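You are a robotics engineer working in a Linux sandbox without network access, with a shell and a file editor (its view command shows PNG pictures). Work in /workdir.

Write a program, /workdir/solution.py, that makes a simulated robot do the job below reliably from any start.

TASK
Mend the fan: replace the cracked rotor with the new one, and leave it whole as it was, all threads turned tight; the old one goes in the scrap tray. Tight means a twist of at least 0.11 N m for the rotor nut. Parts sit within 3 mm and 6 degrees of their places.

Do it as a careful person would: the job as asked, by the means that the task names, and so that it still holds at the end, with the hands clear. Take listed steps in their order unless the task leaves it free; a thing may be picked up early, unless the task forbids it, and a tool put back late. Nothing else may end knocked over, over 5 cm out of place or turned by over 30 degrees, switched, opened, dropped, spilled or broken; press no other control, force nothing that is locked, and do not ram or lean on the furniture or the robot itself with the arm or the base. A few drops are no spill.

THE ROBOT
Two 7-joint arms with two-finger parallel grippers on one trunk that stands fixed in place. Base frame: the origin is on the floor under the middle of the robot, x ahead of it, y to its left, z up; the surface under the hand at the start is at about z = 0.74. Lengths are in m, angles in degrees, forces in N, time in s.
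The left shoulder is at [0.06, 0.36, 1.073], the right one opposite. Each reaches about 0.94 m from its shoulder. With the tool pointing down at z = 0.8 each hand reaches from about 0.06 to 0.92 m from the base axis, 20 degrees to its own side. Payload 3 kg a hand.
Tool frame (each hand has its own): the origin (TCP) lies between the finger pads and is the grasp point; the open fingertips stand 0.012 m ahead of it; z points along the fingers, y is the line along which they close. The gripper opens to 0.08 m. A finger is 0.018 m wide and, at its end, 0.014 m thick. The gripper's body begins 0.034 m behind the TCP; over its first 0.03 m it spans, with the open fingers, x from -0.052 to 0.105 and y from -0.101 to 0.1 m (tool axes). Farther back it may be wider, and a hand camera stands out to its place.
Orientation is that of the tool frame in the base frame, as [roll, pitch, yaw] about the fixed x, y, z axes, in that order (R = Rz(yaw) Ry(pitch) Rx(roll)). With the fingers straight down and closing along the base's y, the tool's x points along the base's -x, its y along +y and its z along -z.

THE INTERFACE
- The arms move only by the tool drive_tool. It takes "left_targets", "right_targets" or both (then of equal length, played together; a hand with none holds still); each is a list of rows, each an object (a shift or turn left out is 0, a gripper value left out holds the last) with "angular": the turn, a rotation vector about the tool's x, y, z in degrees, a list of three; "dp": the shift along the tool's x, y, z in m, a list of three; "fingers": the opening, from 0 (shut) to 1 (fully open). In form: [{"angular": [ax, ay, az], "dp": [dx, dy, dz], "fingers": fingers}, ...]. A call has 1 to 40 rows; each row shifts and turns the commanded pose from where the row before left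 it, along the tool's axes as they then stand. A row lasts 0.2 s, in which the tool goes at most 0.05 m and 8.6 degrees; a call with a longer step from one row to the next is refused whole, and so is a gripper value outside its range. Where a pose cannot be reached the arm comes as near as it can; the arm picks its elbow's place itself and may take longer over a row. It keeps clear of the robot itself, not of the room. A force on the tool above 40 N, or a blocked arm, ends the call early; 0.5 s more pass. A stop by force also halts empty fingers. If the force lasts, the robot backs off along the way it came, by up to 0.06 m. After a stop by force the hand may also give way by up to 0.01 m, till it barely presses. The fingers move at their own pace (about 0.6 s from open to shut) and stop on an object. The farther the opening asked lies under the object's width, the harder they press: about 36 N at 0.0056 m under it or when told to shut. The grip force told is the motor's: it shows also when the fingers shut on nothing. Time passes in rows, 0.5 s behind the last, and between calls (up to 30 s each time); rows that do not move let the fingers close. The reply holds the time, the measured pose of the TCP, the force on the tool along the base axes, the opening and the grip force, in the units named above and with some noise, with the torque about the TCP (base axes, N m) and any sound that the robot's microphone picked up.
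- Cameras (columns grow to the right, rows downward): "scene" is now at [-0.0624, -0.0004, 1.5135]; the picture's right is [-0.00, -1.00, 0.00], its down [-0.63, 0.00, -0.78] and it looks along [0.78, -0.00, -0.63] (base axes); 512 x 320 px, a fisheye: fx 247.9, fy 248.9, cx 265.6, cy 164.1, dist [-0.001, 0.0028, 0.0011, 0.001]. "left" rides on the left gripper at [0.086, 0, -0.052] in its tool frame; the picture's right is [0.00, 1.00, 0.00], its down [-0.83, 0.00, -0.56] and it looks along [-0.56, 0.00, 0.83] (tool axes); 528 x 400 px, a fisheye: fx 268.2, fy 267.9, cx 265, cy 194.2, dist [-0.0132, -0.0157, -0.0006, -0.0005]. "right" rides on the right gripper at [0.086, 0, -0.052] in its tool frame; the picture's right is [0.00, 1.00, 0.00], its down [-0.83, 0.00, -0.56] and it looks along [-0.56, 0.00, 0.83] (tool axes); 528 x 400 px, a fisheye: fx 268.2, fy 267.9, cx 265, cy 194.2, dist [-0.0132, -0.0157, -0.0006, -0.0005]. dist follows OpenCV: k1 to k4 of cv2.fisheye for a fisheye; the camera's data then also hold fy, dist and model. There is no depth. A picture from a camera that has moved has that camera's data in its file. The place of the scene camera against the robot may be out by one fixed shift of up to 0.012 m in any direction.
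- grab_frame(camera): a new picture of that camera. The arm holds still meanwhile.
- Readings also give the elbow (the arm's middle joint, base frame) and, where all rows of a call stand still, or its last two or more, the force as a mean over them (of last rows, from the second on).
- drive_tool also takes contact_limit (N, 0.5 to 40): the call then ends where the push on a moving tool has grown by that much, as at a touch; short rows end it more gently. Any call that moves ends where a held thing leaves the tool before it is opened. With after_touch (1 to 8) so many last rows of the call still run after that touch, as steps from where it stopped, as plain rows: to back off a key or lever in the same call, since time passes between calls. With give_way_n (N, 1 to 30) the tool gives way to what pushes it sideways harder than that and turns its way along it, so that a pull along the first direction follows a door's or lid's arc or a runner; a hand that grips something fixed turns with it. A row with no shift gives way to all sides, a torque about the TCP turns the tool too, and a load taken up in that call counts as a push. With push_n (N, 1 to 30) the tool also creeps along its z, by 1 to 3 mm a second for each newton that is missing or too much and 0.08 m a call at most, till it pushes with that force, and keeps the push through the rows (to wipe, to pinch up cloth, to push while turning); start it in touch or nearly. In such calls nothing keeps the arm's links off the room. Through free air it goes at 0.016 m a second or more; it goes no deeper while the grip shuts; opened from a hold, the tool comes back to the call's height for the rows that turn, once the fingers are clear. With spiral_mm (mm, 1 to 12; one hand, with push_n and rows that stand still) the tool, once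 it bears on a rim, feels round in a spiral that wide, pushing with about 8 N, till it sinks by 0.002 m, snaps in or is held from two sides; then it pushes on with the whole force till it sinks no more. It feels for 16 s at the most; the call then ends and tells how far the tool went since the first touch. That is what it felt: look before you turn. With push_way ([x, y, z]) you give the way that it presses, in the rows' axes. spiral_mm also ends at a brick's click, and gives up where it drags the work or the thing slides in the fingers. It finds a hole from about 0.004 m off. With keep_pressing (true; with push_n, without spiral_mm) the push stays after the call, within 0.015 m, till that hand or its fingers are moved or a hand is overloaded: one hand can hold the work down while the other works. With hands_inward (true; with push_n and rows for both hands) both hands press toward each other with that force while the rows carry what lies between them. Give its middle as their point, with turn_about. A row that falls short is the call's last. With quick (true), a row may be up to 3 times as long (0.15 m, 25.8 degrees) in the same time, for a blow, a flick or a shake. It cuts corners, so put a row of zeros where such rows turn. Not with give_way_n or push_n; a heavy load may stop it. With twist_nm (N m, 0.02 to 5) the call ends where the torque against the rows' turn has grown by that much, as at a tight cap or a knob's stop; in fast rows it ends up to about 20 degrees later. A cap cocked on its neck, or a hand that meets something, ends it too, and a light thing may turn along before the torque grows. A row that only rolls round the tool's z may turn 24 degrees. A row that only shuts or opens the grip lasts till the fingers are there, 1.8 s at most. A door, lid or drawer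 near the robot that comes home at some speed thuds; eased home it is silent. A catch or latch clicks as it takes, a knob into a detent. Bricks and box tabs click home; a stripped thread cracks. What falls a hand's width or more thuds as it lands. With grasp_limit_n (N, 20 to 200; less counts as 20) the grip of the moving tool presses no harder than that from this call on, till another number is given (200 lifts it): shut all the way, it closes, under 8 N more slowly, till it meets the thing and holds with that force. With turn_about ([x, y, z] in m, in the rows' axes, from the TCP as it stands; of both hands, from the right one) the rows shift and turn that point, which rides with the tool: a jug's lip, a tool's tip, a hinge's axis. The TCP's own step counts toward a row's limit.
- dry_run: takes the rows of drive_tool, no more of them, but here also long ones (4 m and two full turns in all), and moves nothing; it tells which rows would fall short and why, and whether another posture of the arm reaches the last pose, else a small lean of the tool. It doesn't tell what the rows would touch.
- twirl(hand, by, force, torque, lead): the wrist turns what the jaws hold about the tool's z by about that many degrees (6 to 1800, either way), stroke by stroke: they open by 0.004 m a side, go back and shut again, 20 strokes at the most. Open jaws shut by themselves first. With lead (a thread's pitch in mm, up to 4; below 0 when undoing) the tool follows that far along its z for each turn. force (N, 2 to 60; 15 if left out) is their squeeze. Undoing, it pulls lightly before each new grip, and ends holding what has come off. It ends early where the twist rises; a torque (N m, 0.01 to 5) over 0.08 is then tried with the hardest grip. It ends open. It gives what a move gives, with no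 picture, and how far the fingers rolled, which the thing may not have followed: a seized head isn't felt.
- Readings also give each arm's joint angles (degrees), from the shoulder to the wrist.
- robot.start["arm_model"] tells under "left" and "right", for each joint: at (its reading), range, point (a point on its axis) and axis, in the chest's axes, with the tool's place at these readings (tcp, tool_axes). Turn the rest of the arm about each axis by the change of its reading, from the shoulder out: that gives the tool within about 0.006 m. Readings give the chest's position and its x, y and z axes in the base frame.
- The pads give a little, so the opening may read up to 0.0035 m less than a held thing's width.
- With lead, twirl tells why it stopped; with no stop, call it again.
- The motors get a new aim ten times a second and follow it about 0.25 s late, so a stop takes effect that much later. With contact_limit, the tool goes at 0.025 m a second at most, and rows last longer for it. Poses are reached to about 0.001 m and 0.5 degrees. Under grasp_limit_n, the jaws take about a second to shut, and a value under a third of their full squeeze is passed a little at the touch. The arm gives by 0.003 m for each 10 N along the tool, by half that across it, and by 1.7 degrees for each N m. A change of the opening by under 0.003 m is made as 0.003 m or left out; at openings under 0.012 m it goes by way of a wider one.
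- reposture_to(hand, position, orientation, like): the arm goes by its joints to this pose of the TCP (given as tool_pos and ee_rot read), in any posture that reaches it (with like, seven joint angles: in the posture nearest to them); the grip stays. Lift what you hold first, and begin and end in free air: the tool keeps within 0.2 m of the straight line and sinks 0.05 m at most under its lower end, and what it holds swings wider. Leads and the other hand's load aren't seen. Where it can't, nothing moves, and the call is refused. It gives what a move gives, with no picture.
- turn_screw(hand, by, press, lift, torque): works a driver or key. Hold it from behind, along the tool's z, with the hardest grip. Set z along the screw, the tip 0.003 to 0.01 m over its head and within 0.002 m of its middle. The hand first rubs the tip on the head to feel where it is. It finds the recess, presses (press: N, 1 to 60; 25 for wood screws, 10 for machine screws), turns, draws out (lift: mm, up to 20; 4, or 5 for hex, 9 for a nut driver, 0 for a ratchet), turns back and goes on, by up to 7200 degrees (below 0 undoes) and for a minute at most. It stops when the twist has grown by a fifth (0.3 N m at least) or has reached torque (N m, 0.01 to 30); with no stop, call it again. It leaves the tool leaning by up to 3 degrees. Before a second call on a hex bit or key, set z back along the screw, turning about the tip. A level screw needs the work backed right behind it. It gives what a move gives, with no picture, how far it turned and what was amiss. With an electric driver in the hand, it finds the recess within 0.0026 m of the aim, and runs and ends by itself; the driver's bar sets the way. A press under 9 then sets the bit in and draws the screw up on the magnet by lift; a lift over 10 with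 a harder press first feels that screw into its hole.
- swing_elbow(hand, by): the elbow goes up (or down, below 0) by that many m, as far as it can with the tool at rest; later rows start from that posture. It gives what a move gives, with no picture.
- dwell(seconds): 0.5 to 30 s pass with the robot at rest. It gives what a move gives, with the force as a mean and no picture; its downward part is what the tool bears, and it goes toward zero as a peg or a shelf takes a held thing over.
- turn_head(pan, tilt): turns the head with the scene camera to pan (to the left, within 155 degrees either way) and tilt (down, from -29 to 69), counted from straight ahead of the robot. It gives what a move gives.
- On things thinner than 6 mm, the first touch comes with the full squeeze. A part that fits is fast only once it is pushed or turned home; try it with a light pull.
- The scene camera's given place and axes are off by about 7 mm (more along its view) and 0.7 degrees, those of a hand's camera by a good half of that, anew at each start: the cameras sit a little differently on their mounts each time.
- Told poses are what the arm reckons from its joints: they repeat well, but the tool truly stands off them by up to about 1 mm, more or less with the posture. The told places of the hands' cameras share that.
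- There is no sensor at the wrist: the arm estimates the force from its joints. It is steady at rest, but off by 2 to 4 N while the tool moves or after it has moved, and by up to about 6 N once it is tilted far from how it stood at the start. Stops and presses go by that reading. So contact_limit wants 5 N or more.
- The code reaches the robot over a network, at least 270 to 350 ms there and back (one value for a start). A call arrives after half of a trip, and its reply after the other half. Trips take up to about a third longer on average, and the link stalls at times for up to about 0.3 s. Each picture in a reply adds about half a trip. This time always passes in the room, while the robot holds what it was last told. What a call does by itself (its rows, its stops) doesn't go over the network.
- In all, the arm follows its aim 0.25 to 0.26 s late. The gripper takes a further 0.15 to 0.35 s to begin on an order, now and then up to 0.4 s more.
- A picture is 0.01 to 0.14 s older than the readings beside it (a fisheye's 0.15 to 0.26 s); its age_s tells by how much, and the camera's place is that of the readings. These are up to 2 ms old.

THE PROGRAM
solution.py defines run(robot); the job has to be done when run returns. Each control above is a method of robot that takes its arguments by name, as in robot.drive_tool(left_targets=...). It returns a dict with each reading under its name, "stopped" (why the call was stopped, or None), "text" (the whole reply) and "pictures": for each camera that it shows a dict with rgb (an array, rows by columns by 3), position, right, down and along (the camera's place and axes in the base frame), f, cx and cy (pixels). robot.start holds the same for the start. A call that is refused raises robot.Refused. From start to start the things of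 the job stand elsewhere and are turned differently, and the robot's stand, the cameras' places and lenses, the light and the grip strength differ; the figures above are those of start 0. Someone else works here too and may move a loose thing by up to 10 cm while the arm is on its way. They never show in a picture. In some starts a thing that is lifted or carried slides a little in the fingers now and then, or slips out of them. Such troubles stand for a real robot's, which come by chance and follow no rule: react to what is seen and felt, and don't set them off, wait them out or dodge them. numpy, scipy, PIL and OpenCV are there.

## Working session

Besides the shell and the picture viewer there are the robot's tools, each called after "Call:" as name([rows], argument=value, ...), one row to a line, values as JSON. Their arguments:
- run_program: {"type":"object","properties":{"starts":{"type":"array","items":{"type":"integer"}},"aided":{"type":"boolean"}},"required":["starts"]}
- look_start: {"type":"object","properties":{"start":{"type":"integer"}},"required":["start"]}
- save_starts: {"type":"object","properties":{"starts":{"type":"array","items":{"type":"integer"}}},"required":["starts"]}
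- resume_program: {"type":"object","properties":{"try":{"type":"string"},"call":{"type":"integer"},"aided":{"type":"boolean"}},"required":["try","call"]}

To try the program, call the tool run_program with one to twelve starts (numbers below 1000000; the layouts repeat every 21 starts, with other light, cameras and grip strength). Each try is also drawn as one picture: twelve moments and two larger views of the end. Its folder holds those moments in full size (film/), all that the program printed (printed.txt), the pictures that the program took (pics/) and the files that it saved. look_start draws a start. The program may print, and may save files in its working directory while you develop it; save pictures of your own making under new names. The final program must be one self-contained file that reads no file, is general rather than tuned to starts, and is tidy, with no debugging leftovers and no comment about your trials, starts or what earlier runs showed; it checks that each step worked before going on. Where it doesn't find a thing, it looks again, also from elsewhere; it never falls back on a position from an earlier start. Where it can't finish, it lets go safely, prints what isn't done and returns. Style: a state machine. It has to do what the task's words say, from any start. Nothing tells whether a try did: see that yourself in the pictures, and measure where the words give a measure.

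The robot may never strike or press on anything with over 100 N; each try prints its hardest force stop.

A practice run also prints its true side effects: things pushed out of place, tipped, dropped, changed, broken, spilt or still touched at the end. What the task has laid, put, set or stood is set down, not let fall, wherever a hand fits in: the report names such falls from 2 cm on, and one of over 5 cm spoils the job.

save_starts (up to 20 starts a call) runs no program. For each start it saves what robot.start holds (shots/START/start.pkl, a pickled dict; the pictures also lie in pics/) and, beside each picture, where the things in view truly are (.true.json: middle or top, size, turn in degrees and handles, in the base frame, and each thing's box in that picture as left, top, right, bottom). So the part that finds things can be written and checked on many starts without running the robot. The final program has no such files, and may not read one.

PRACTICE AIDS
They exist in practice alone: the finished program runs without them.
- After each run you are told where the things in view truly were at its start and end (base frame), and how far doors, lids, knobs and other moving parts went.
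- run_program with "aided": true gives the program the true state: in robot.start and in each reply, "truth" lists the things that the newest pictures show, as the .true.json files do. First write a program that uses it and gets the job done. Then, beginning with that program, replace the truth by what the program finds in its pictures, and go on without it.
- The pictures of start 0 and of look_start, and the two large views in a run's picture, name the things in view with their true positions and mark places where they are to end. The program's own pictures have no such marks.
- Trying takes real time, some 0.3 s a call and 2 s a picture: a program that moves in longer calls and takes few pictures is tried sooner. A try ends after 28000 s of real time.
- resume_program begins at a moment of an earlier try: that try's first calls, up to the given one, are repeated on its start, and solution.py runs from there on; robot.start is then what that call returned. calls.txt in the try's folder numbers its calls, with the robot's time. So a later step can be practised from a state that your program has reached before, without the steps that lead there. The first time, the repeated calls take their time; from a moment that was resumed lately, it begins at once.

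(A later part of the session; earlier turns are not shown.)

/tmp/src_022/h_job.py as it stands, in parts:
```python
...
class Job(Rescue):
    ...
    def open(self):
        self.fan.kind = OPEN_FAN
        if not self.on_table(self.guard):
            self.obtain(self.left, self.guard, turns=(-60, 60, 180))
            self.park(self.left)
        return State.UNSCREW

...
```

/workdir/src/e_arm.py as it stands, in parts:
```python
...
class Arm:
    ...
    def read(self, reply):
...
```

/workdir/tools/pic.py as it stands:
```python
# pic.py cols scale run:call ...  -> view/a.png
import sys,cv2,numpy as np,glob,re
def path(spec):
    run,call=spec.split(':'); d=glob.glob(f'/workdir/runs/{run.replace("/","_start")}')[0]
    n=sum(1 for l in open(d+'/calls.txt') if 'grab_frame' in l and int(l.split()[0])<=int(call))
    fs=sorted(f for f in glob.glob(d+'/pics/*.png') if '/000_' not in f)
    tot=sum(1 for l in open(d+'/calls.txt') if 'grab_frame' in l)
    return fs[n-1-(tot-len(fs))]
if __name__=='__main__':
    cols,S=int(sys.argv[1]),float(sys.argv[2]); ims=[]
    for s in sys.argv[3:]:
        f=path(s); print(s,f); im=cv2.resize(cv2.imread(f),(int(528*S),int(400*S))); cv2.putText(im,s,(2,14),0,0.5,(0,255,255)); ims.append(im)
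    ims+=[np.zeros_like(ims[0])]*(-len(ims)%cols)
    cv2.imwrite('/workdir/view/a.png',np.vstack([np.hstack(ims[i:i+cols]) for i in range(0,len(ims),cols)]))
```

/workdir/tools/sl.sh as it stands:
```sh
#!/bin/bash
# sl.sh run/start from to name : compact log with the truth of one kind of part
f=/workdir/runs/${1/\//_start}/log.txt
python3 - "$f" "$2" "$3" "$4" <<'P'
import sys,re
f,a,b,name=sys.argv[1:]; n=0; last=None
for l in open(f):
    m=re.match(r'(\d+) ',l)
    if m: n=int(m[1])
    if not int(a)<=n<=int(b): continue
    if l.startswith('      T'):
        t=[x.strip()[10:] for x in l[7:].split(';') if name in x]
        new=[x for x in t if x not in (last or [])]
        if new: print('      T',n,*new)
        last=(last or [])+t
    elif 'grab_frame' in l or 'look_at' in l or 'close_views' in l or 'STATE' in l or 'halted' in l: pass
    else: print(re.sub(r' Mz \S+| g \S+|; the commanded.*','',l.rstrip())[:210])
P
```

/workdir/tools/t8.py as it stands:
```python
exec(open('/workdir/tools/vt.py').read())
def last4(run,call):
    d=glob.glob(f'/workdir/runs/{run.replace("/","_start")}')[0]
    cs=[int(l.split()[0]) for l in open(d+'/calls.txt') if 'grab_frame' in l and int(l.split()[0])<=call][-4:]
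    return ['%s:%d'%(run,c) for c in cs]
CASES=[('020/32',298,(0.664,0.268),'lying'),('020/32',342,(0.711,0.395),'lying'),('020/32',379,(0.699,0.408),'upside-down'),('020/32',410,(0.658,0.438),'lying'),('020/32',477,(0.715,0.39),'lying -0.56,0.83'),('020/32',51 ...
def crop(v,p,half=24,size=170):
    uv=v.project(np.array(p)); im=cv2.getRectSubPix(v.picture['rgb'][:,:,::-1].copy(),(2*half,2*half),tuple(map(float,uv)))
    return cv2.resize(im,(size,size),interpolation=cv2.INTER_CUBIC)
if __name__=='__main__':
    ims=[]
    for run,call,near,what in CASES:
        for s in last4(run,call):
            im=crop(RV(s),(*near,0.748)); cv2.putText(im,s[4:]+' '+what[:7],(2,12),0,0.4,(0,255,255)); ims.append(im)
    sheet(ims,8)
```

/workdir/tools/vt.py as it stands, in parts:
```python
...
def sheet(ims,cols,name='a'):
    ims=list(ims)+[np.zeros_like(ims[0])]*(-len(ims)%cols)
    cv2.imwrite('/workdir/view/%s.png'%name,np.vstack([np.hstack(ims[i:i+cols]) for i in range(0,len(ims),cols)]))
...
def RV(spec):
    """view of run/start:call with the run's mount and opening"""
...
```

View /workdir/view/a.png

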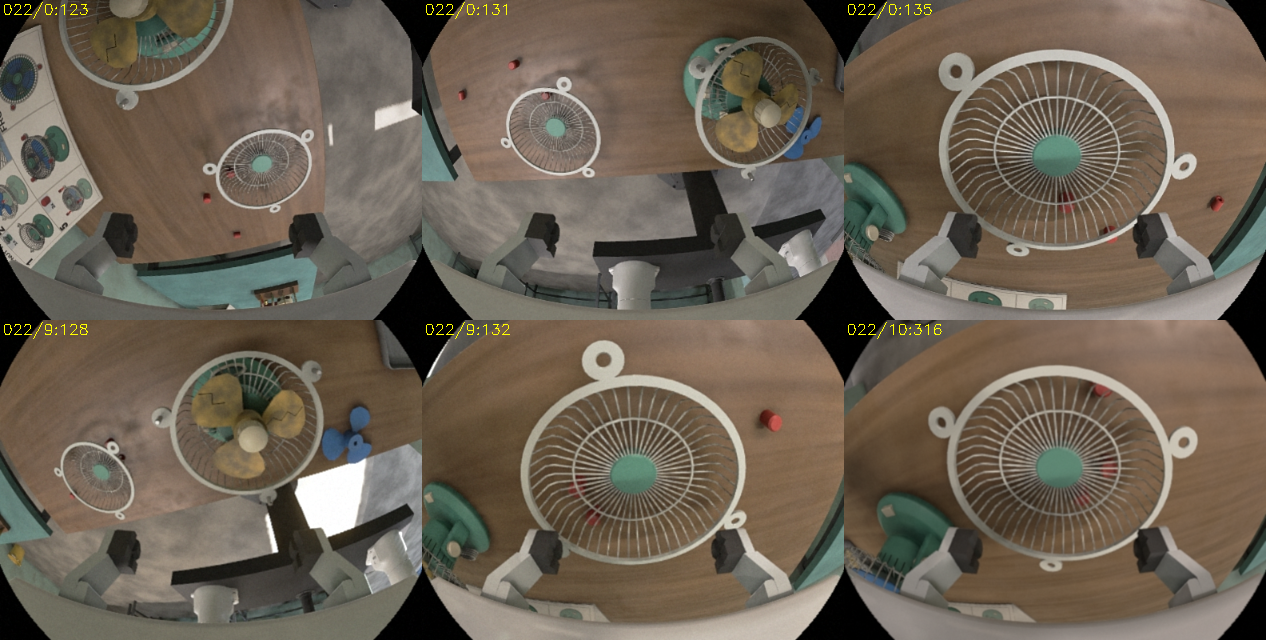

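```bash
cd /workdir && tools/sl.sh 022/3 398 433 clip | cut -c1-170; echo; tools/sl.sh 022/12 288 317 clip | cut -c1-170
```

```text
398 1117.7 L thread_on.sink.feel [0.6089,0.0999,0.9121] [-179.8,0.1,168.8] [-0.6,-0.6,5.6] o 0.015 TOUCH
399 1118.7 L sink.move.move [0.6089,0.0999,0.9121] [-179.8,0.1,168.8] [-0.7,-0.6,5.3] o 0.015
400 1120.3 L thread_on.sink.feel [0.61,0.0994,0.9119] [-179.8,0.1,168.8] [0.5,-0.6,3.8] o 0.015 TOUCH
401 1122.5 L thread_on.sink.feel [0.6097,0.0994,0.9119] [-179.9,0.4,168.8] [0.7,-1.5,2.9] o 0.015 TOUCH
402 1125.2 L thread_on.move.move [0.6086,0.1002,0.9448] [-179.9,0.4,168.8] [0.1,0.0,0.3] o 0.015
      T 403 [0.608,0.1,0.934] -115.0 15 [0.761,0.182,0.89] -47.0 0
      hold clip [-0.4 -0.3 21. ] d [ 0.  -0.   0.3] [-0.  0.  0.] [0.6091 0.0997 0.9238] yaw 19.6 tilt 0.3 q 0.46
404 1127.8 L thread_on.settle.feel [0.6103,0.0995,0.9187] [-179.9,0.4,168.8] [0.8,0.5,-0.1] o 0.015
405 1129.9 L thread_on.sink.feel [0.6105,0.0995,0.9115] [-179.9,0.4,168.8] [2.5,1.4,1.0] o 0.015 TOUCH
406 1131.0 L sink.move.move [0.6105,0.0995,0.9115] [-179.9,0.4,168.8] [2.1,1.4,1.0] o 0.015
407 1132.7 L thread_on.sink.feel [0.6121,0.0997,0.9099] [-179.9,0.4,168.8] [1.0,1.3,-0.1] o 0.015 TOUCH
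408 1133.7 L sink.move.move [0.613,0.0996,0.91] [-179.9,0.4,168.8] [0.7,1.2,0.3] o 0.015
409 1135.2 L thread_on.sink.feel [0.6132,0.0997,0.9095] [-179.9,0.4,168.8] [0.0,1.2,0.8] o 0.015 TOUCH
410 1137.7 L thread_on.sink.feel [0.6148,0.1001,0.9081] [-179.9,0.8,168.9] [1.8,1.2,0.8] o 0.015 TOUCH
411 1138.7 L sink.move.move [0.6158,0.0999,0.9076] [-179.8,0.2,168.8] [0.9,1.0,1.3] o 0.015
412 1141.2 L thread_on.sink.feel [0.6175,0.1,0.9051] [-179.8,0.4,168.9] [5.4,1.8,1.8] o 0.0147 TOUCH
413 1142.3 L sink.move.move [0.6185,0.0999,0.9049] [-179.8,0.2,168.8] [1.5,2.3,2.2] o 0.0147
414 1144.5 L thread_on.sink.feel [0.6181,0.1,0.9035] [-179.9,0.2,168.9] [0.6,2.1,1.2] o 0.0147 TOUCH
415 1145.8 L clip.release.jaws [0.6186,0.1,0.904] [-179.9,0.2,168.9] [-1.0,1.9,2.4] o 0.0259
416 1147.0 L release.move.move [0.6192,0.1,0.9334] [-179.9,0.2,168.9] [1.6,0.2,-0.8] o 0.0259
417 1149.1 L travel.move.move [0.6102,0.1006,0.9209] [-179.9,0.2,168.9] [2.1,0.5,1.8] o 0.0 heard: thud
418 1152.2 L press_home.bear_down.feel [0.6102,0.0997,0.904] [179.7,0.1,168.9] [1.5,1.9,3.0] o 0.0 TOUCH
419 1153.7 L bear_down.move.move [0.6098,0.1004,0.9038] [179.7,0.3,168.8] [-1.0,0.3,9.7] o 0.0
420 1155.1 L bear_down.move.move [0.6098,0.1003,0.9038] [179.6,0.4,168.9] [-1.4,3.2,17.3] o 0.0
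421 1156.6 L bear_down.move.move [0.6097,0.1003,0.9038] [179.7,0.5,168.9] [-3.7,2.4,24.7] o 0.0
422 1158.1 L bear_down.move.move [0.6095,0.1004,0.9037] [179.7,0.7,168.9] [-3.5,3.8,32.7] o 0.0
423 1159.3 L bear_down.move.move [0.6081,0.1004,0.9033] [179.6,0.8,168.9] [-3.6,3.9,33.6] o 0.0
424 1160.7 L bear_down.move.move [0.6071,0.1004,0.9031] [179.7,0.9,168.9] [-4.7,2.4,35.7] o 0.0
425 1163.5 L press_home.move.move [0.6094,0.1,0.9223] [179.7,0.1,168.9] [1.0,1.0,1.7] o 0.0
426 1165.8 L travel.move.move [0.6848,0.1054,0.9993] [179.8,0.0,158.2] [0.6,1.3,1.2] o 0.0794
      T 427 [0.754,0.011,0.89] -104.0 0
      spot fan True [0.7085 0.0974 0.74  ] yaw -2.4 tilt 0.0 q 0.79
428 1172.7 L travel.move.move [0.6097,0.1009,0.9414] [179.9,14.1,161.8] [0.9,0.7,1.3] o 0.0256
429 1176.0 L pull_off.reach_round.feel [0.6095,0.1005,0.8971] [179.9,14.1,161.8] [0.7,1.5,2.4] o 0.0256
430 dry_run right every row is in reach
431 1178.2 L pull_off.grasp.jaws [0.6095,0.1007,0.8974] [-180.0,14.1,161.8] [0.9,2.9,2.6] o 0.0058
432 1179.7 L pull_off.grasp.jaws [0.6095,0.1007,0.8974] [-180.0,14.1,161.8] [0.9,1.9,2.4] o 0.0266
>>>> While trying to press the clips home: the fingers missed the clip.
433 1183.6 L travel.move.move [0.5938,0.0817,1.02] [-180.0,-0.2,-130.2] [0.2,2.2,2.4] o 0.08

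288 942.4 L travel.move.move [0.6871,0.1068,1.001] [-179.8,-0.1,158.0] [-1.6,2.6,-1.5] o 0.0798
      T 289 [0.678,0.292,0.749] 162.0 0 [0.68,0.351,0.749] -42.0 0 [0.62,0.351,0.749] 119.0 0
      spot fan True [0.7104 0.0969 0.74  ] yaw -0.8 tilt 0.0 q 0.86
290 946.9 L travel.move.move [0.651,0.5425,1.0008] [-179.9,-0.1,-162.8] [-0.7,2.7,-1.1] o 0.0798
      spot guard True [0.6769 0.5499 0.74  ] yaw 75.1 tilt 0.0 q 0.93
292 950.0 L travel.move.move [0.676,0.5495,0.8293] [-179.9,-0.2,-165.0] [-3.6,2.3,-0.3] o 0.0627
      spot guard True [0.6766 0.5504 0.74  ] yaw 75.3 tilt 0.0 q 0.90
294 952.6 L pick.settle.feel [0.6761,0.5501,0.8088] [-179.9,-0.2,-165.0] [-2.4,2.3,-0.9] o 0.0627
295 954.4 L pick.sink.feel [0.6766,0.5503,0.7884] [-179.9,-0.2,-165.0] [-2.0,0.4,-0.4] o 0.0627
296 956.4 L pick.grasp.jaws [0.6765,0.5503,0.7884] [-180.0,-0.2,-165.0] [-2.0,0.3,-0.4] o 0.0408
      hold guard [-0.2 -1.  48.4] d [ 0.1 -1.   0. ] [ 0.1 -0.1  0.2] [0.6768 0.5494 0.74  ] yaw 75.1 tilt 0.1 q 0.83
298 958.6 L pick.move.move [0.6767,0.5506,0.8083] [-179.9,-0.2,-165.0] [-1.1,1.8,-1.0] o 0.0408
299 963.4 L travel.move.move [0.7121,0.0973,0.9734] [179.9,-0.4,119.3] [-2.1,2.3,-3.3] o 0.0408
      hold guard [-0.8  0.1 48.5] d [-0.6  1.1  0.1] [ 0.1 -0.   0. ] [0.7125 0.097  0.9249] yaw -0.6 tilt 0.2 q 0.86
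301 966.0 L thread_on.settle.feel [0.7102,0.0973,0.9465] [179.9,-0.5,119.3] [-1.3,0.6,-1.2] o 0.0408
302 969.7 L thread_on.sink.feel [0.7106,0.0969,0.9257] [179.9,-0.4,119.4] [-2.0,0.5,-1.8] o 0.0408 TOUCH
303 970.9 L close.release.jaws [0.7106,0.0969,0.9257] [179.9,-0.4,119.4] [-2.1,0.7,-1.7] o 0.0528
304 972.1 L release.move.move [0.7101,0.0972,0.9559] [179.8,-0.2,119.4] [-1.4,0.9,0.2] o 0.0528
305 974.8 L travel.move.move [0.6874,0.1065,1.0001] [179.8,0.1,158.2] [-1.6,2.6,-1.2] o 0.0798
      spot guard True [0.7107 0.0963 0.877 ] yaw -0.8 tilt 0.0 q 0.75
307 977.0 L travel.move.move [0.6874,0.1065,1.0] [179.8,0.1,158.2] [-1.6,2.6,-1.2] o 0.0798
      spot fan True [0.7104 0.0965 0.74  ] yaw -0.8 tilt 0.0 q 0.82
309 980.8 L travel.move.move [0.6538,0.3501,0.9997] [-179.8,0.2,179.2] [-0.5,3.6,0.9] o 0.0798
      spot clip True [0.6804 0.3488 0.74  ] yaw -0.1 tilt 0.0 q 0.75
311 983.9 L travel.move.move [0.6801,0.3487,0.7998] [-179.8,0.0,-179.9] [-1.0,2.4,-0.6] o 0.0372
      spot clip True [0.6804 0.3497 0.74  ] yaw 0.3 tilt 0.0 q 0.98
313 986.1 L pick.settle.feel [0.6803,0.3497,0.7799] [-179.8,0.0,-179.9] [-2.9,2.0,-0.2] o 0.0372
314 987.9 L pick.sink.feel [0.6803,0.3497,0.7601] [-179.8,0.0,-179.9] [-2.2,1.9,0.5] o 0.0372
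315 989.6 L pick.grasp.jaws [0.6802,0.3497,0.7601] [-179.8,0.0,-179.9] [-2.2,1.8,0.4] o 0.0
316 991.2 L pick.grasp.jaws [0.6802,0.3497,0.7601] [-179.8,0.0,-179.9] [-2.1,1.9,0.5] o 0.027
>>>> While trying to press the clips home: the fingers missed the clip.
317 995.9 L travel.move.move [0.6728,0.3253,1.0202] [-179.9,0.2,-106.0] [-1.4,2.6,-3.8] o 0.0801
```

```bash
cd /workdir && tools/sl.sh 022/3 376 398 clip | cut -c1-170; echo; tools/sl.sh 022/12 309 335 clip | grep -v travel | cut -c1-170;  python3 tools/pic.py 3 0.8 022/3:387 022/3:390 022/3:396 022/3:403 022/12:312 022/12:318 >/dev/null
```

```text
376 1080.7 L thread_on.sink.feel [0.6099,0.1031,0.9126] [-180.0,0.1,168.7] [2.0,-0.8,1.6] o 0.015 TOUCH
377 1081.7 L sink.move.move [0.61,0.1042,0.9123] [-180.0,0.1,168.7] [1.8,-1.1,1.3] o 0.015
378 1083.2 L thread_on.sink.feel [0.6099,0.1042,0.9123] [-180.0,0.1,168.7] [2.2,-0.7,1.3] o 0.015 TOUCH
379 1085.4 L thread_on.sink.feel [0.6099,0.1042,0.9123] [-179.9,0.4,168.7] [2.5,0.1,1.5] o 0.015 TOUCH
380 1088.1 L thread_on.move.move [0.6101,0.1032,0.9456] [-179.9,-0.1,168.7] [0.6,-0.4,-1.1] o 0.015
      T 381 [0.61,0.103,0.935] -115.0 16 [0.761,0.182,0.89] -47.0 0
      hold clip [-0.4 -0.3 21. ] d [ 0.   0.  -0.1] [-0.  0.  0.] [0.6104 0.1028 0.9246] yaw 19.5 tilt 0.1 q 0.44
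382 1090.7 L thread_on.settle.feel [0.6087,0.1025,0.9186] [-179.9,-0.1,168.7] [-1.2,-0.2,1.9] o 0.015
383 1092.8 L thread_on.sink.feel [0.6088,0.1024,0.9125] [-179.9,-0.1,168.7] [1.2,0.3,2.8] o 0.015 TOUCH
384 1093.9 L sink.move.move [0.6088,0.1024,0.9124] [-179.9,-0.1,168.7] [1.1,0.4,2.7] o 0.015
385 1095.3 L thread_on.sink.feel [0.609,0.1023,0.9124] [-179.9,-0.1,168.7] [1.1,0.6,2.5] o 0.015 TOUCH
386 1097.4 L thread_on.sink.feel [0.6093,0.1021,0.9123] [-179.9,-0.1,168.7] [1.1,0.3,3.5] o 0.015 TOUCH
387 1100.0 L thread_on.move.move [0.6084,0.1024,0.9458] [-179.9,-0.1,168.7] [-0.5,-0.1,0.2] o 0.015
      T 388 [0.608,0.102,0.935] -115.0 16
      hold clip [-0.4 -0.3 20.9] d [ 0.   0.  -0.2] [-0.  0. -0.] [0.6087 0.102  0.9249] yaw 19.5 tilt 0.1 q 0.48
389 1102.6 L thread_on.settle.feel [0.6074,0.1014,0.9188] [-179.9,0.0,168.7] [-0.4,0.4,2.1] o 0.015
390 1104.6 L thread_on.sink.feel [0.6072,0.1011,0.9128] [-179.9,-0.1,168.7] [1.4,-0.7,2.5] o 0.015 TOUCH
391 1105.7 L sink.move.move [0.6073,0.101,0.9128] [-179.9,-0.1,168.7] [1.4,-0.7,2.2] o 0.015
392 1107.2 L thread_on.sink.feel [0.6072,0.101,0.9127] [-179.9,0.2,168.7] [1.7,-1.5,1.7] o 0.015 TOUCH
393 1109.4 L thread_on.sink.feel [0.6073,0.1008,0.9126] [-179.9,0.6,168.8] [0.0,-1.0,1.7] o 0.015 TOUCH
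394 1112.0 L thread_on.move.move [0.607,0.1008,0.946] [-179.8,0.1,168.8] [0.6,-0.2,0.7] o 0.015
      T 395 [0.607,0.101,0.936] -115.0 15
      hold clip [-0.4 -0.3 20.7] d [-0.  -0.  -0.2] [-0.  0.  0.] [0.6074 0.1003 0.9253] yaw 19.6 tilt 0.1 q 0.46
396 1114.6 L thread_on.settle.feel [0.608,0.1004,0.919] [-179.8,0.1,168.8] [-0.5,-0.2,3.8] o 0.015
397 1115.7 L thread_on.settle.feel [0.6091,0.0999,0.919] [-179.8,0.1,168.8] [0.7,0.7,3.7] o 0.015
398 1117.7 L thread_on.sink.feel [0.6089,0.0999,0.9121] [-179.8,0.1,168.8] [-0.6,-0.6,5.6] o 0.015 TOUCH

      T 310 [0.678,0.292,0.749] 162.0 0 [0.68,0.351,0.749] -42.0 0 [0.62,0.351,0.749] 119.0 0
      spot clip True [0.6804 0.3488 0.74  ] yaw -0.1 tilt 0.0 q 0.75
      spot clip True [0.6804 0.3497 0.74  ] yaw 0.3 tilt 0.0 q 0.98
313 986.1 L pick.settle.feel [0.6803,0.3497,0.7799] [-179.8,0.0,-179.9] [-2.9,2.0,-0.2] o 0.0372
314 987.9 L pick.sink.feel [0.6803,0.3497,0.7601] [-179.8,0.0,-179.9] [-2.2,1.9,0.5] o 0.0372
315 989.6 L pick.grasp.jaws [0.6802,0.3497,0.7601] [-179.8,0.0,-179.9] [-2.2,1.8,0.4] o 0.0
316 991.2 L pick.grasp.jaws [0.6802,0.3497,0.7601] [-179.8,0.0,-179.9] [-2.1,1.9,0.5] o 0.027
>>>> While trying to press the clips home: the fingers missed the clip.
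      T 318 [0.747,0.309,0.749] -83.0 0
      search clip [0.7475 0.3072 0.7398] yaw 175.1 tilt 0.3 [-0.001  0.005  1.   ] q 1.00
      spot fan True [0.7108 0.0965 0.74  ] yaw -0.8 tilt 0.0 q 0.82
```

View /workdir/view/a.png

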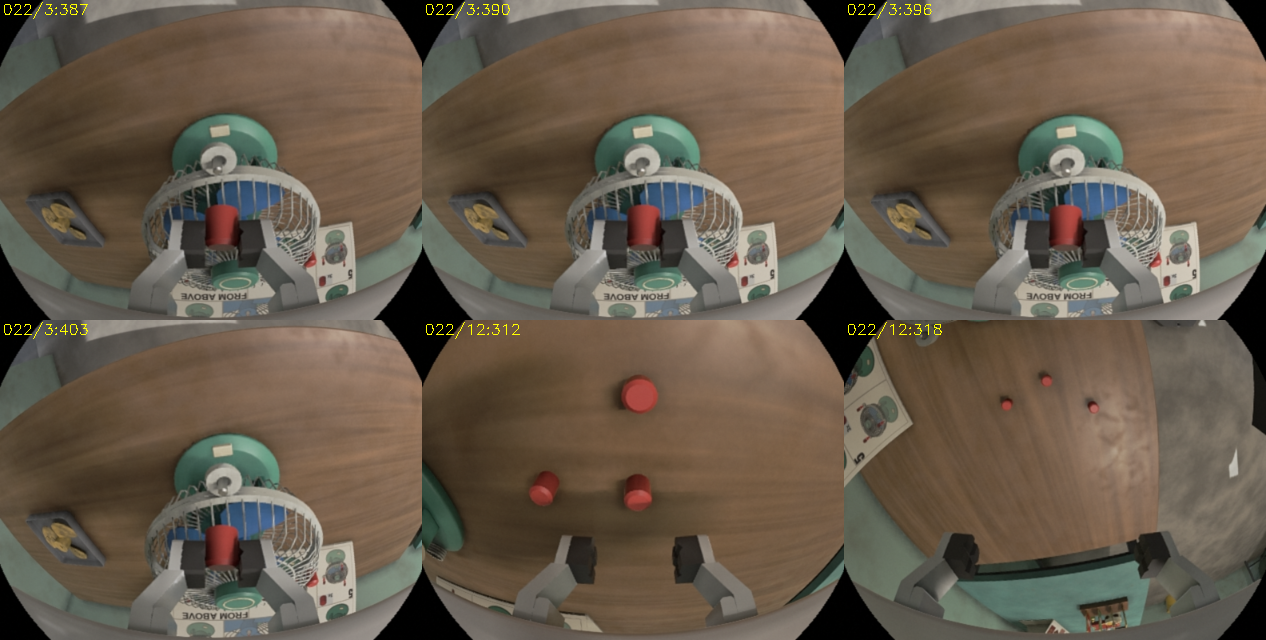

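```bash
cd /workdir && tools/sl.sh 022/3 346 376 clip | cut -c1-170; cat tools/holds.py; grep -h "hold " runs/02[12]_start*/log.txt | awk '{print $2, $NF}' | sort | uniq -c | awk '{printf "%s %s:%s  ", $2,$3,$1} END{print ""}' | fold -w 200
```

```text
      T 346 [0.663,0.289,0.749] -134.0 0
      spot clip True [0.6624 0.2885 0.74  ] yaw 0.8 tilt 0.0 q 0.95
347 1034.2 L pick.settle.feel [0.662,0.2879,0.779] [-180.0,0.0,150.0] [2.5,1.1,0.6] o 0.0365
348 1035.3 L pick.settle.feel [0.6617,0.2881,0.7801] [179.9,0.0,150.0] [1.7,0.0,0.1] o 0.0365
349 1036.3 L pick.settle.feel [0.6631,0.2888,0.7798] [-180.0,0.0,150.0] [1.0,0.4,-0.2] o 0.0365
350 1037.4 L pick.settle.feel [0.662,0.2888,0.7801] [179.9,0.0,150.0] [1.7,0.5,0.5] o 0.0365
351 1039.2 L pick.sink.feel [0.6621,0.2888,0.7602] [179.9,0.0,150.0] [0.7,-0.2,3.0] o 0.0365
352 1040.7 L pick.grasp.jaws [0.6622,0.2888,0.7604] [179.9,0.0,150.0] [0.9,-0.3,3.0] o 0.015
      T 353 [0.663,0.288,0.749] -133.0 0
      hold clip [-0.5 -0.1 20.4] d [-0.1 -0.1  0. ] [-0.  0. -0.] [0.6625 0.2885 0.74  ] yaw 0.8 tilt 0.0 q 0.43
354 1042.9 L pick.move.move [0.6627,0.2888,0.7795] [-180.0,0.0,150.0] [0.4,2.5,-1.1] o 0.015
355 1046.4 L travel.move.move [0.6096,0.1003,0.9451] [-180.0,0.1,168.7] [-1.1,-2.1,1.9] o 0.015
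      T 356 [0.61,0.1,0.934] -115.0 0 [0.761,0.182,0.89] -47.0 0
      hold clip [-0.5 -0.2 20.7] d [ 0.  -0.1  0.3] [-0.1 -0.  -0. ] [0.61   0.1    0.9244] yaw 19.5 tilt 0.1 q 0.58
357 1049.0 L thread_on.settle.feel [0.6097,0.101,0.9185] [-180.0,0.1,168.7] [-1.3,0.6,3.8] o 0.015
358 1051.2 L thread_on.sink.feel [0.6095,0.1012,0.9111] [-180.0,0.1,168.7] [0.2,0.9,3.8] o 0.015 TOUCH
359 1052.2 L sink.move.move [0.6096,0.1012,0.9113] [-180.0,0.1,168.7] [0.2,1.0,3.8] o 0.015
360 1053.6 L thread_on.sink.feel [0.6096,0.1012,0.9112] [-180.0,0.1,168.7] [0.3,0.8,3.0] o 0.015 TOUCH
361 1055.7 L thread_on.sink.feel [0.6101,0.101,0.9108] [-180.0,0.1,168.7] [0.2,0.5,3.0] o 0.015 TOUCH
362 1058.3 L thread_on.move.move [0.61,0.1012,0.9457] [-180.0,0.1,168.7] [-0.8,-0.9,-2.1] o 0.015
      T 363 [0.61,0.101,0.934] -115.0 4
      hold clip [-0.4 -0.4 21.1] d [ 0.  -0.1  0.4] [-0.1 -0.1 -0. ] [0.6104 0.1008 0.9246] yaw 19.5 tilt 0.2 q 0.68
364 1060.9 L thread_on.settle.feel [0.6113,0.1018,0.919] [-180.0,0.1,168.7] [0.4,-0.1,2.1] o 0.015
365 1061.9 L thread_on.settle.feel [0.6112,0.1019,0.9192] [-180.0,0.1,168.7] [0.3,-0.1,2.1] o 0.015
366 1063.0 L thread_on.settle.feel [0.611,0.1009,0.9193] [-180.0,0.1,168.7] [0.8,0.6,1.5] o 0.015
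367 1065.0 L thread_on.sink.feel [0.6109,0.1009,0.9111] [-180.0,0.1,168.7] [0.7,1.3,3.1] o 0.015 TOUCH
368 1066.1 L sink.move.move [0.611,0.1009,0.9112] [-180.0,0.1,168.7] [0.7,1.3,3.3] o 0.015
369 1067.6 L thread_on.sink.feel [0.6109,0.1009,0.9111] [-180.0,0.1,168.7] [0.8,1.2,1.9] o 0.015 TOUCH
370 1069.9 L thread_on.sink.feel [0.6115,0.1004,0.91] [-180.0,0.1,168.7] [2.0,0.9,2.1] o 0.015 TOUCH
371 1070.9 L sink.move.move [0.6115,0.1004,0.91] [-180.0,0.1,168.7] [1.7,0.9,2.0] o 0.015
372 1073.0 L thread_on.sink.feel [0.6121,0.1005,0.9096] [-180.0,0.1,168.7] [3.0,-0.1,2.2] o 0.015 TOUCH
373 1075.9 L thread_on.move.move [0.6117,0.1005,0.9459] [-180.0,0.1,168.7] [2.4,-2.0,1.4] o 0.015
      T 374 [0.611,0.101,0.935] -115.0 15
      hold clip [-0.4 -0.4 21.1] d [0. 0. 0.] [0. 0. 0.] [0.6121 0.1001 0.9248] yaw 19.5 tilt 0.2 q 0.40
375 1078.5 L thread_on.settle.feel [0.6102,0.103,0.9195] [-180.0,0.1,168.7] [1.5,0.1,1.8] o 0.015
376 1080.7 L thread_on.sink.feel [0.6099,0.1031,0.9126] [-180.0,0.1,168.7] [2.0,-0.8,1.6] o 0.015 TOUCH
import sys,re,glob,numpy as np,collections
np.set_printoptions(suppress=True,precision=1,linewidth=200)
D=collections.defaultdict(list)
for run in sys.argv[1:]:
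  for d in sorted(glob.glob(f'/workdir/runs/{run}_start*')):
    for l in open(d+'/log.txt'):
        m=re.match(r'(\d+) \S+ [LR] (\S+)',l)
        if m: n,last=int(m[1]),m[2]
        m=re.match(r' +hold (.*?) \[(.*?)\] d \[(.*?)\] \[(.*?)\].* q (\S+)',l)
        if m: D[m[1],last.split('.')[0]].append((d.split('/')[-1].replace('_start','/')+':%d'%(n+1),np.array((m[3]+' '+m[4]).split(),float),float(m[5])))
for k,v in sorted(D.items()):
    a=np.array([x[1] for x in v]); print(k,len(v),'median',np.median(a,0),'mad',1.5*np.median(abs(a-np.median(a,0)),0),'q %.2f'%np.median([x[2] for x in v]))
    for s,x,q in v:
        if (abs(x[:3]).max()>1.9 or abs(x[3:]).max()>2.2) and '108' not in s: print('      ',s,x,q)
clip 0.00:1  clip 0.33:1  clip 0.35:1  clip 0.38:2  clip 0.40:2  clip 0.42:1  clip 0.43:1  clip 0.44:1  clip 0.46:5  clip 0.47:1  clip 0.48:7  clip 0.50:4  clip 0.52:4  clip 0.55:7  clip 0.57:6  clip 
0.58:1  clip 0.59:2  clip 0.61:2  clip 0.62:4  clip 0.64:2  clip 0.65:2  clip 0.67:3  clip 0.68:4  clip 0.70:4  clip 0.71:2  clip 0.75:4  clip 0.76:1  clip 0.78:1  clip 0.79:3  clip 0.80:1  clip 0.81:
1  clip 0.82:3  clip 0.85:3  clip 0.86:1  clip 0.87:1  clip 0.89:1  clip 0.90:3  clip 0.91:4  clip 0.93:1  clip 0.95:11  clip 0.96:3  clip 1.00:61  cracked 0.28:1  cracked 0.32:2  cracked 0.45:2  crac
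ked 0.47:1  cracked 0.57:1  cracked 0.60:1  cracked 0.63:1  cracked 0.64:1  cracked 0.68:1  cracked 0.69:1  cracked 0.71:2  cracked 0.74:1  cracked 0.75:1  cracked 0.76:1  cracked 0.77:2  cracked 0.78
:1  cracked 0.81:3  cracked 0.82:1  cracked 0.83:2  cracked 0.84:1  cracked 0.86:1  cracked 0.87:3  cracked 0.88:1  cracked 0.90:2  cracked 0.91:1  guard 0.57:1  guard 0.64:1  guard 0.69:1  guard 0.76
:1  guard 0.77:1  guard 0.78:1  guard 0.79:2  guard 0.80:3  guard 0.81:1  guard 0.82:3  guard 0.83:3  guard 0.84:7  guard 0.85:5  guard 0.86:10  guard 0.87:6  guard 0.88:5  guard 0.89:5  guard 0.90:3 
 new 0.45:1  new 0.46:1  new 0.53:1  new 0.54:2  new 0.56:1  new 0.61:1  new 0.66:1  new 0.69:2  new 0.72:1  new 0.73:2  new 0.74:1  new 0.76:1  new 0.77:1  new 0.80:3  new 0.81:1  new 0.82:2  new 0.8
3:3  new 0.84:7  new 0.85:4  new 0.86:4  new 0.87:3  new 0.89:5  new 0.90:4  new 0.91:2  new 0.92:4  new 0.93:3  new 0.94:2  new 0.95:1  new 0.96:2  new 0.97:1  nut 0.23:1  nut 0.27:2  nut 0.38:2  nut
 0.40:1  nut 0.41:2  nut 0.44:1  nut 0.45:1  nut 0.49:1  nut 0.50:1  nut 0.52:1  nut 0.53:1  nut 0.55:1  nut 0.58:1  nut 0.60:1  nut 0.62:1  nut 0.63:1  nut 0.64:4  nut 0.65:2  nut 0.66:1  nut 0.67:3 
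 nut 0.68:2  nut 0.70:3  nut 0.71:2  nut 0.73:1  nut 0.75:1  nut 0.76:1  nut 0.80:2  nut 0.82:1  nut 0.83:1  nut 0.84:2  nut 0.85:2  nut 0.86:3  nut 0.87:1  nut 0.88:3  nut 0.89:3  nut 0.90:2  nut 0.9
1:1  nut 0.92:3  nut 0.93:1  nut 0.94:3  nut 0.96:1  
```

```bash
cd /workdir && cat tools/ins.py; python3 tools/ins.py 022 | grep -i clip | cut -c1-230 | head -40
```

```text
# insertions that needed more than one go
import sys,re,glob,numpy as np
from scipy.spatial.transform import Rotation
SEAT={'clip':0.881,'nut':0.88,'guard':0.877,'new rotor':0.852}; n={}
for run in sys.argv[1:]:
  for d in sorted(glob.glob(f'/workdir/runs/{run}_start*'),key=lambda x:int(x.split('start')[1])):
    out=[]; name=None
    for l in open(d+'/log.txt'):
        m=re.search(r'fan True \[(\S+) +(\S+).*yaw (\S+)',l)
        if m: fan=np.array([float(m[1]),float(m[2])]); yaw=float(m[3])
        m=re.match(r' +hold (.*?) \[(.*?)\]',l)
        if m: name=m[1]; h=np.array(m[2].split(),float)/1000
        m=re.match(r'(\d+) \S+ L (\S+) (\[\S+\]) (\S+) (\[\S+\])',l)
        if not m: continue
        if re.search('thread_on.sink.feel|seek|peck.sink.feel|lower.sink.feel',m[2]):
            e=eval(m[4]); P=np.array(eval(m[3]))+Rotation.from_euler('xyz',e,degrees=True).apply(h)
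            c=min([fan+(name=='clip')*0.0988*np.array([np.cos(a),np.sin(a)]) for a in np.radians(yaw+np.array([180,60,-60]))],key=lambda c:np.linalg.norm(c-P[:2]))
            out.append((m[2].split('.')[-1][0],*((P[:2]-c)*1000),(P[2]-SEAT[name])*1000)); call=m[1]
        elif out and 'thread_on' not in m[2] and 'peck' not in m[2]:
            n[name]=n.get(name,0)+1
            if out[0][3]>(9 if name=='nut' else 3.5): print(d.split('/')[-1].replace('_start','/')+':'+call,name,'lean %d yaw %d'%(e[1],e[2]),*['%s(%.1f %.1f|%.1f)'%o for o in out])
            out=[]
print(n)
022/2:340 clip lean 0 yaw -141 f(0.7 -0.3|8.9)
022/2:343 clip lean 0 yaw -141 f(1.5 -0.3|9.1) f(1.0 -0.6|1.1)
022/2:369 clip lean 0 yaw 167 f(0.5 0.4|9.0)
022/2:372 clip lean 0 yaw 167 f(1.0 0.3|8.8) f(0.9 -0.1|2.2)
022/3:283 clip lean 0 yaw 135 f(0.3 0.6|9.7)
022/3:309 clip lean 0 yaw 57 f(-0.0 -0.1|11.0)
022/3:317 clip lean 0 yaw 57 f(-0.0 -0.1|11.0) f(0.2 -0.0|10.8) f(1.5 0.0|11.0)
022/3:324 clip lean 0 yaw 57 f(1.5 0.1|10.9) f(1.7 0.1|10.8) f(0.7 1.4|9.6)
022/3:331 clip lean 0 yaw 57 f(0.7 1.6|9.2) f(1.1 1.7|9.5) f(-0.0 1.7|1.5)
022/3:358 clip lean 0 yaw 168 f(0.3 0.0|9.4)
022/3:367 clip lean 0 yaw 168 f(0.4 0.0|9.5) f(0.9 -0.2|9.1) f(1.6 -0.4|9.0)
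022/3:370 clip lean 0 yaw 168 f(1.6 -0.4|9.0) f(2.2 -0.9|7.9)
022/3:376 clip lean 0 yaw 168 f(2.8 -0.8|7.5) f(0.6 1.8|10.5)
022/3:383 clip lean 0 yaw 168 f(0.6 2.9|10.2) f(0.7 2.8|10.2) f(-0.6 1.1|10.5)
022/3:390 clip lean 0 yaw 168 f(-0.4 1.0|10.4) f(-0.1 0.8|10.3) f(-2.2 -0.2|10.9)
022/3:398 clip lean 0 yaw 168 f(-2.1 -0.3|10.8) f(-1.8 -0.5|10.7) f(-0.4 -1.4|10.4)
022/3:405 clip lean 0 yaw 168 f(0.7 -1.9|10.2) f(0.5 -1.9|10.2) f(1.3 -1.8|9.5)
022/3:407 clip lean 0 yaw 168 f(2.9 -1.6|7.9)
022/3:410 clip lean 0 yaw 168 f(4.0 -1.6|7.5) f(5.7 -1.2|6.1)
022/6:292 clip lean -11 yaw -41 f(0.5 0.4|8.3)
022/6:321 clip lean 0 yaw -137 f(-0.0 -0.6|9.5)
022/6:329 clip lean 0 yaw -137 f(-0.2 -0.7|9.5) f(-0.0 -0.4|9.2) f(1.3 -0.1|9.0)
022/6:337 clip lean 0 yaw -137 f(1.3 -0.1|8.9) f(1.3 -0.1|8.9) f(0.2 1.4|8.4)
022/6:365 clip lean 0 yaw 171 f(-0.5 -0.1|8.8)
022/6:372 clip lean 0 yaw 171 f(-0.5 -0.1|8.8) f(-0.5 -0.1|8.7) f(1.0 0.3|9.5)
022/6:380 clip lean 0 yaw 171 f(1.2 0.2|9.6) f(1.5 0.2|9.3) f(0.6 0.6|7.9)
022/7:423 clip lean 0 yaw 137 f(0.0 -1.1|8.2)
022/7:425 clip lean 0 yaw 137 f(-0.3 -2.2|7.2)
022/8:449 clip lean 0 yaw 138 f(0.4 0.7|9.1)
022/8:499 clip lean 0 yaw 170 f(0.9 -0.1|8.5)
022/8:502 clip lean 0 yaw 170 f(1.1 -0.1|8.7) f(0.9 0.0|0.8)
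022/11:417 clip lean 6 yaw 137 f(0.5 -0.1|10.8)
022/11:425 clip lean 6 yaw 137 f(1.4 -0.4|11.3) f(1.8 -0.7|11.0) f(1.5 -0.6|9.7)
022/11:428 clip lean 6 yaw 137 f(1.5 -0.5|9.5) f(1.8 -1.3|7.3)
022/11:456 clip lean 0 yaw 61 f(0.3 -0.4|10.0)
022/11:463 clip lean 0 yaw 61 f(0.4 -0.4|10.1) f(0.4 -0.3|10.0) f(1.9 -0.8|9.9)
022/11:470 clip lean 0 yaw 61 f(2.1 -1.8|10.0) f(2.3 -1.9|9.9) f(0.5 1.4|8.6)
022/11:477 clip lean 0 yaw 61 f(0.5 1.4|8.7) f(0.6 1.5|8.6) f(-0.9 1.8|0.5)
022/11:502 clip lean 0 yaw 172 f(0.3 -0.6|9.8)
022/11:505 clip lean 0 yaw 172 f(0.3 -0.7|10.0) f(0.6 -0.9|8.7)
```

```bash
cd /workdir && cat > /tmp/c.py <<'E'
exec(open('/workdir/tools/t8.py').read().split("if __name__")[0])
ims=[]
for s in ('022/3:356','022/3:363','022/3:374'):
    v=RV(s); 
    ims.append(crop(v,(0.6098,0.1015,0.888),half=32,size=330)); 
for s in ('022/3:356','022/3:363','022/3:374'):
    v=RV(s); ims.append(crop(v,v.tool((0,0,0.011)),half=50,size=330))
sheet(ims,3)
E
python3 /tmp/c.py
```

```text
(no output)
```

View /workdir/view/a.png

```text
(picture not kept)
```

```bash
cd /workdir; for r in 019 020 021; do echo == $r; python3 tools/ins.py $r | grep -e clip | cut -c1-150 | head -24; done; diff /tmp/src_021/f_bench.py src/f_bench.py | tail -70
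```

```text
== 019
{'new rotor': 6, 'nut': 6, 'guard': 3, 'clip': 9}
== 020
020/4:272 clip lean 0 yaw 132 f(0.4 0.1|9.1) f(0.7 0.4|8.7) s(1.0 0.6|0.9)
020/5:285 clip lean 0 yaw 172 f(0.2 0.3|10.0) f(0.4 0.3|9.9) s(-0.0 0.3|1.4)
020/6:257 clip lean 8 yaw 133 f(0.6 0.2|9.3) f(1.0 1.0|8.1) f(1.0 1.2|0.5)
020/6:281 clip lean 0 yaw -142 f(-0.5 0.4|8.8) f(-1.0 1.1|0.6)
020/7:333 clip lean 0 yaw 166 f(-0.1 -0.8|9.1) f(-0.2 -0.9|8.7) s(-6.3 3.9|1.0)
020/22:312 clip lean 0 yaw -137 f(0.0 -0.1|8.1) f(0.3 0.2|0.6)
020/22:337 clip lean 0 yaw 171 f(-0.0 -0.2|8.9) f(0.0 -0.2|9.0) s(-0.4 -0.4|0.9)
020/23:308 clip lean 0 yaw 169 f(-0.3 0.1|9.0) f(-0.4 -0.0|9.0) s(-0.6 0.7|0.7)
020/29:293 clip lean 0 yaw -145 f(0.3 0.7|9.5) f(0.2 1.4|8.7) f(-0.2 2.5|8.9) s(0.1 1.4|0.7)
020/29:318 clip lean 0 yaw 161 f(0.6 0.5|9.9) f(0.8 0.5|9.8) s(-0.1 0.8|1.5)
020/32:532 clip lean 2 yaw 132 f(-1.5 -0.2|9.8) f(-3.2 -0.3|11.0) s(-5.1 0.9|4.5)
020/32:558 clip lean 0 yaw -143 f(0.5 -0.5|9.9) f(0.6 -0.8|9.8) s(0.5 -0.7|1.4)
020/32:584 clip lean 0 yaw 164 f(0.4 -0.5|9.2) f(0.4 -0.5|9.1) s(0.2 -0.7|0.8)
020/34:302 clip lean 0 yaw -146 f(-0.3 -0.2|8.3) f(-0.3 -0.3|0.5)
020/34:327 clip lean 0 yaw 171 f(-0.4 0.1|9.3) f(-0.4 -0.0|9.3) s(0.1 -0.5|1.2)
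020/36:281 clip lean 0 yaw 137 f(0.2 -0.1|10.1) f(1.2 0.7|8.7) f(1.7 1.5|0.4)
020/36:308 clip lean 0 yaw -138 f(-0.2 0.3|8.9) f(-0.1 0.3|9.0) s(-0.4 0.7|0.8)
020/39:243 clip lean 0 yaw 136 f(-0.0 0.1|9.4) f(-0.0 0.0|9.4) s(-0.4 0.1|1.3)
020/39:269 clip lean 0 yaw -138 f(0.3 0.3|9.2) f(0.3 0.2|9.1) s(0.4 -0.5|1.1)
020/39:295 clip lean 0 yaw 169 f(0.7 -0.1|10.1) f(0.7 -0.1|10.2) s(-0.4 -0.1|1.0)
020/41:291 clip lean 0 yaw 125 f(0.6 0.4|10.0) f(1.5 0.4|10.6) s(-0.3 1.1|1.2)
020/41:316 clip lean 0 yaw -150 f(0.2 -0.4|9.1) f(0.2 -0.5|9.1) s(-0.5 0.7|0.3)
020/41:342 clip lean 0 yaw 167 f(0.4 -0.2|10.6) f(0.7 -0.2|10.6) s(-0.8 0.5|1.5)
{'new rotor': 12, 'nut': 12, 'guard': 12, 'clip': 37}
== 021
021/100:266 clip lean 0 yaw 71 f(0.6 0.5|10.3) f(1.0 1.2|1.8)
021/100:292 clip lean 0 yaw 173 f(0.1 0.0|9.0) f(0.1 0.0|9.0) s(0.0 0.6|1.0)
021/101:264 clip lean 0 yaw 60 f(0.5 0.5|9.9) f(1.0 0.8|9.8) s(0.7 0.9|1.5)
021/102:261 clip lean 0 yaw 132 f(-0.5 -0.0|9.2) f(-0.5 -0.1|9.2) s(-1.2 -0.9|0.7)
021/102:286 clip lean 0 yaw -143 f(0.3 -0.1|8.5) f(0.6 -0.1|8.7) s(-0.4 -0.0|0.4)
021/102:310 clip lean 0 yaw 165 f(-0.6 -1.1|9.0) f(-1.1 -1.7|1.5)
021/103:247 clip lean 0 yaw 131 f(0.2 -0.0|9.2) f(0.2 0.1|9.1) s(0.7 0.9|1.1)
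021/103:294 clip lean 0 yaw 165 f(0.3 0.0|9.7) f(0.4 0.0|9.8) s(-0.9 0.2|1.3)
021/104:322 clip lean 0 yaw 137 f(-0.1 -0.7|9.5) f(0.2 -1.0|9.7) s(-1.0 -0.2|0.5)
021/104:347 clip lean 0 yaw -138 f(0.4 -0.3|9.3) f(0.4 -0.8|9.7) s(-0.5 -0.1|0.7)
021/104:373 clip lean 0 yaw 169 f(0.2 0.1|9.3) f(0.4 0.1|9.4) s(-0.3 0.8|0.8)
021/105:286 clip lean 0 yaw 137 f(0.0 0.3|9.3) f(0.2 0.6|9.4) s(0.2 0.9|1.3)
021/105:340 clip lean 0 yaw 171 f(-0.0 0.3|10.2) f(-0.0 0.3|10.0) s(-0.6 0.4|2.2)
021/106:279 clip lean 0 yaw -139 f(0.0 -0.1|9.6) f(0.0 -0.2|9.7) s(-0.1 1.2|0.4)
021/106:304 clip lean 0 yaw 169 f(0.2 -0.4|9.2) f(0.2 -0.5|9.3) s(-0.1 -0.9|0.9)
021/107:256 clip lean 0 yaw 138 f(0.5 0.2|9.1) f(1.6 1.0|9.0) s(1.2 1.2|0.7)
021/107:282 clip lean 0 yaw 61 f(0.7 0.1|9.8) f(1.5 -0.1|9.9) s(1.5 0.5|2.1)
021/107:307 clip lean 0 yaw 172 f(-0.1 -0.4|8.7) f(0.0 -0.5|8.8) s(-0.1 -0.4|0.8)
021/109:261 clip lean 0 yaw 130 f(-0.3 -0.6|11.0) f(-0.2 -0.8|11.0) s(-0.3 2.6|1.5)
021/109:286 clip lean 0 yaw -143 f(-0.4 0.5|8.6) f(-0.9 1.1|0.1)
021/109:311 clip lean 0 yaw 173 f(0.5 -0.3|10.1) f(0.5 -0.3|10.2) s(-0.1 0.3|1.5)
021/110:262 clip lean 0 yaw -141 f(-0.4 0.1|8.8) f(-0.5 -0.1|8.9) s(-0.4 0.5|0.6)
021/110:287 clip lean 0 yaw 167 f(-0.0 -0.2|9.6) f(-0.0 -0.2|9.6) s(-0.3 -0.6|1.3)
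021/111:326 clip lean -12 yaw -41 f(0.5 0.6|8.7) f(0.6 0.6|8.6) s(9.7 -6.1|-0.2)
178a179
>         arm.check_hold(GRIPPED)
192,199d192
<     def check_hold(self, arm, view):
<         """See how the load sits in the fingers."""
<         view, shape = view.in_tool_frame(), arm.load.kind.shape
<         hold, match, _ = fit([view], shape, arm.hold, HELD)
<         if match > 0.4:
<             arm.hold = hold
<         arm.mind_load()
< 
240c233
<         self.check_hold(arm, arm.look())
---
>         arm.check_hold()
289,298c282,294
<         self.check_hold(arm, arm.look())
<         tool = place @ arm.hold.inverse()
<         arm.settle(tool + UP * (rise + 0.003))
<         home = tool.p[2] + short
<         if arm.sink(home, beyond=0.012) > 0.0035:
<             arm.seek()
<         if not home - 0.007 < arm.pose.p[2] < home + 0.0035:
<             arm.move(tool + UP * (rise + 0.03), step=0.005)
<             part.astray = True
<             raise Setback(f'the {part.name} did not come to its seat')
---
>         for offset in (np.zeros(3), *ring(0.0016, 0, 6)):
>             arm.check_hold(SLID)
>             tool = place @ arm.hold.inverse() + offset
>             arm.settle(tool + UP * (rise + 0.003))
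>             home, started = tool.p[2] + short, rise - short - 0.0014
>             above = arm.sink(home, beyond=0.012)
>             if 0.003 < above < started:
>                 above = arm.sink(home, beyond=0.012, limit=13, step=0.0015)
>             if -0.007 < above < min(0.0035, started):
>                 return
>             arm.move(tool + UP * (rise + 0.03), step=0.005, still=2)
>         part.astray = True
>         raise Setback(f'the {part.name} did not come to its seat')
```

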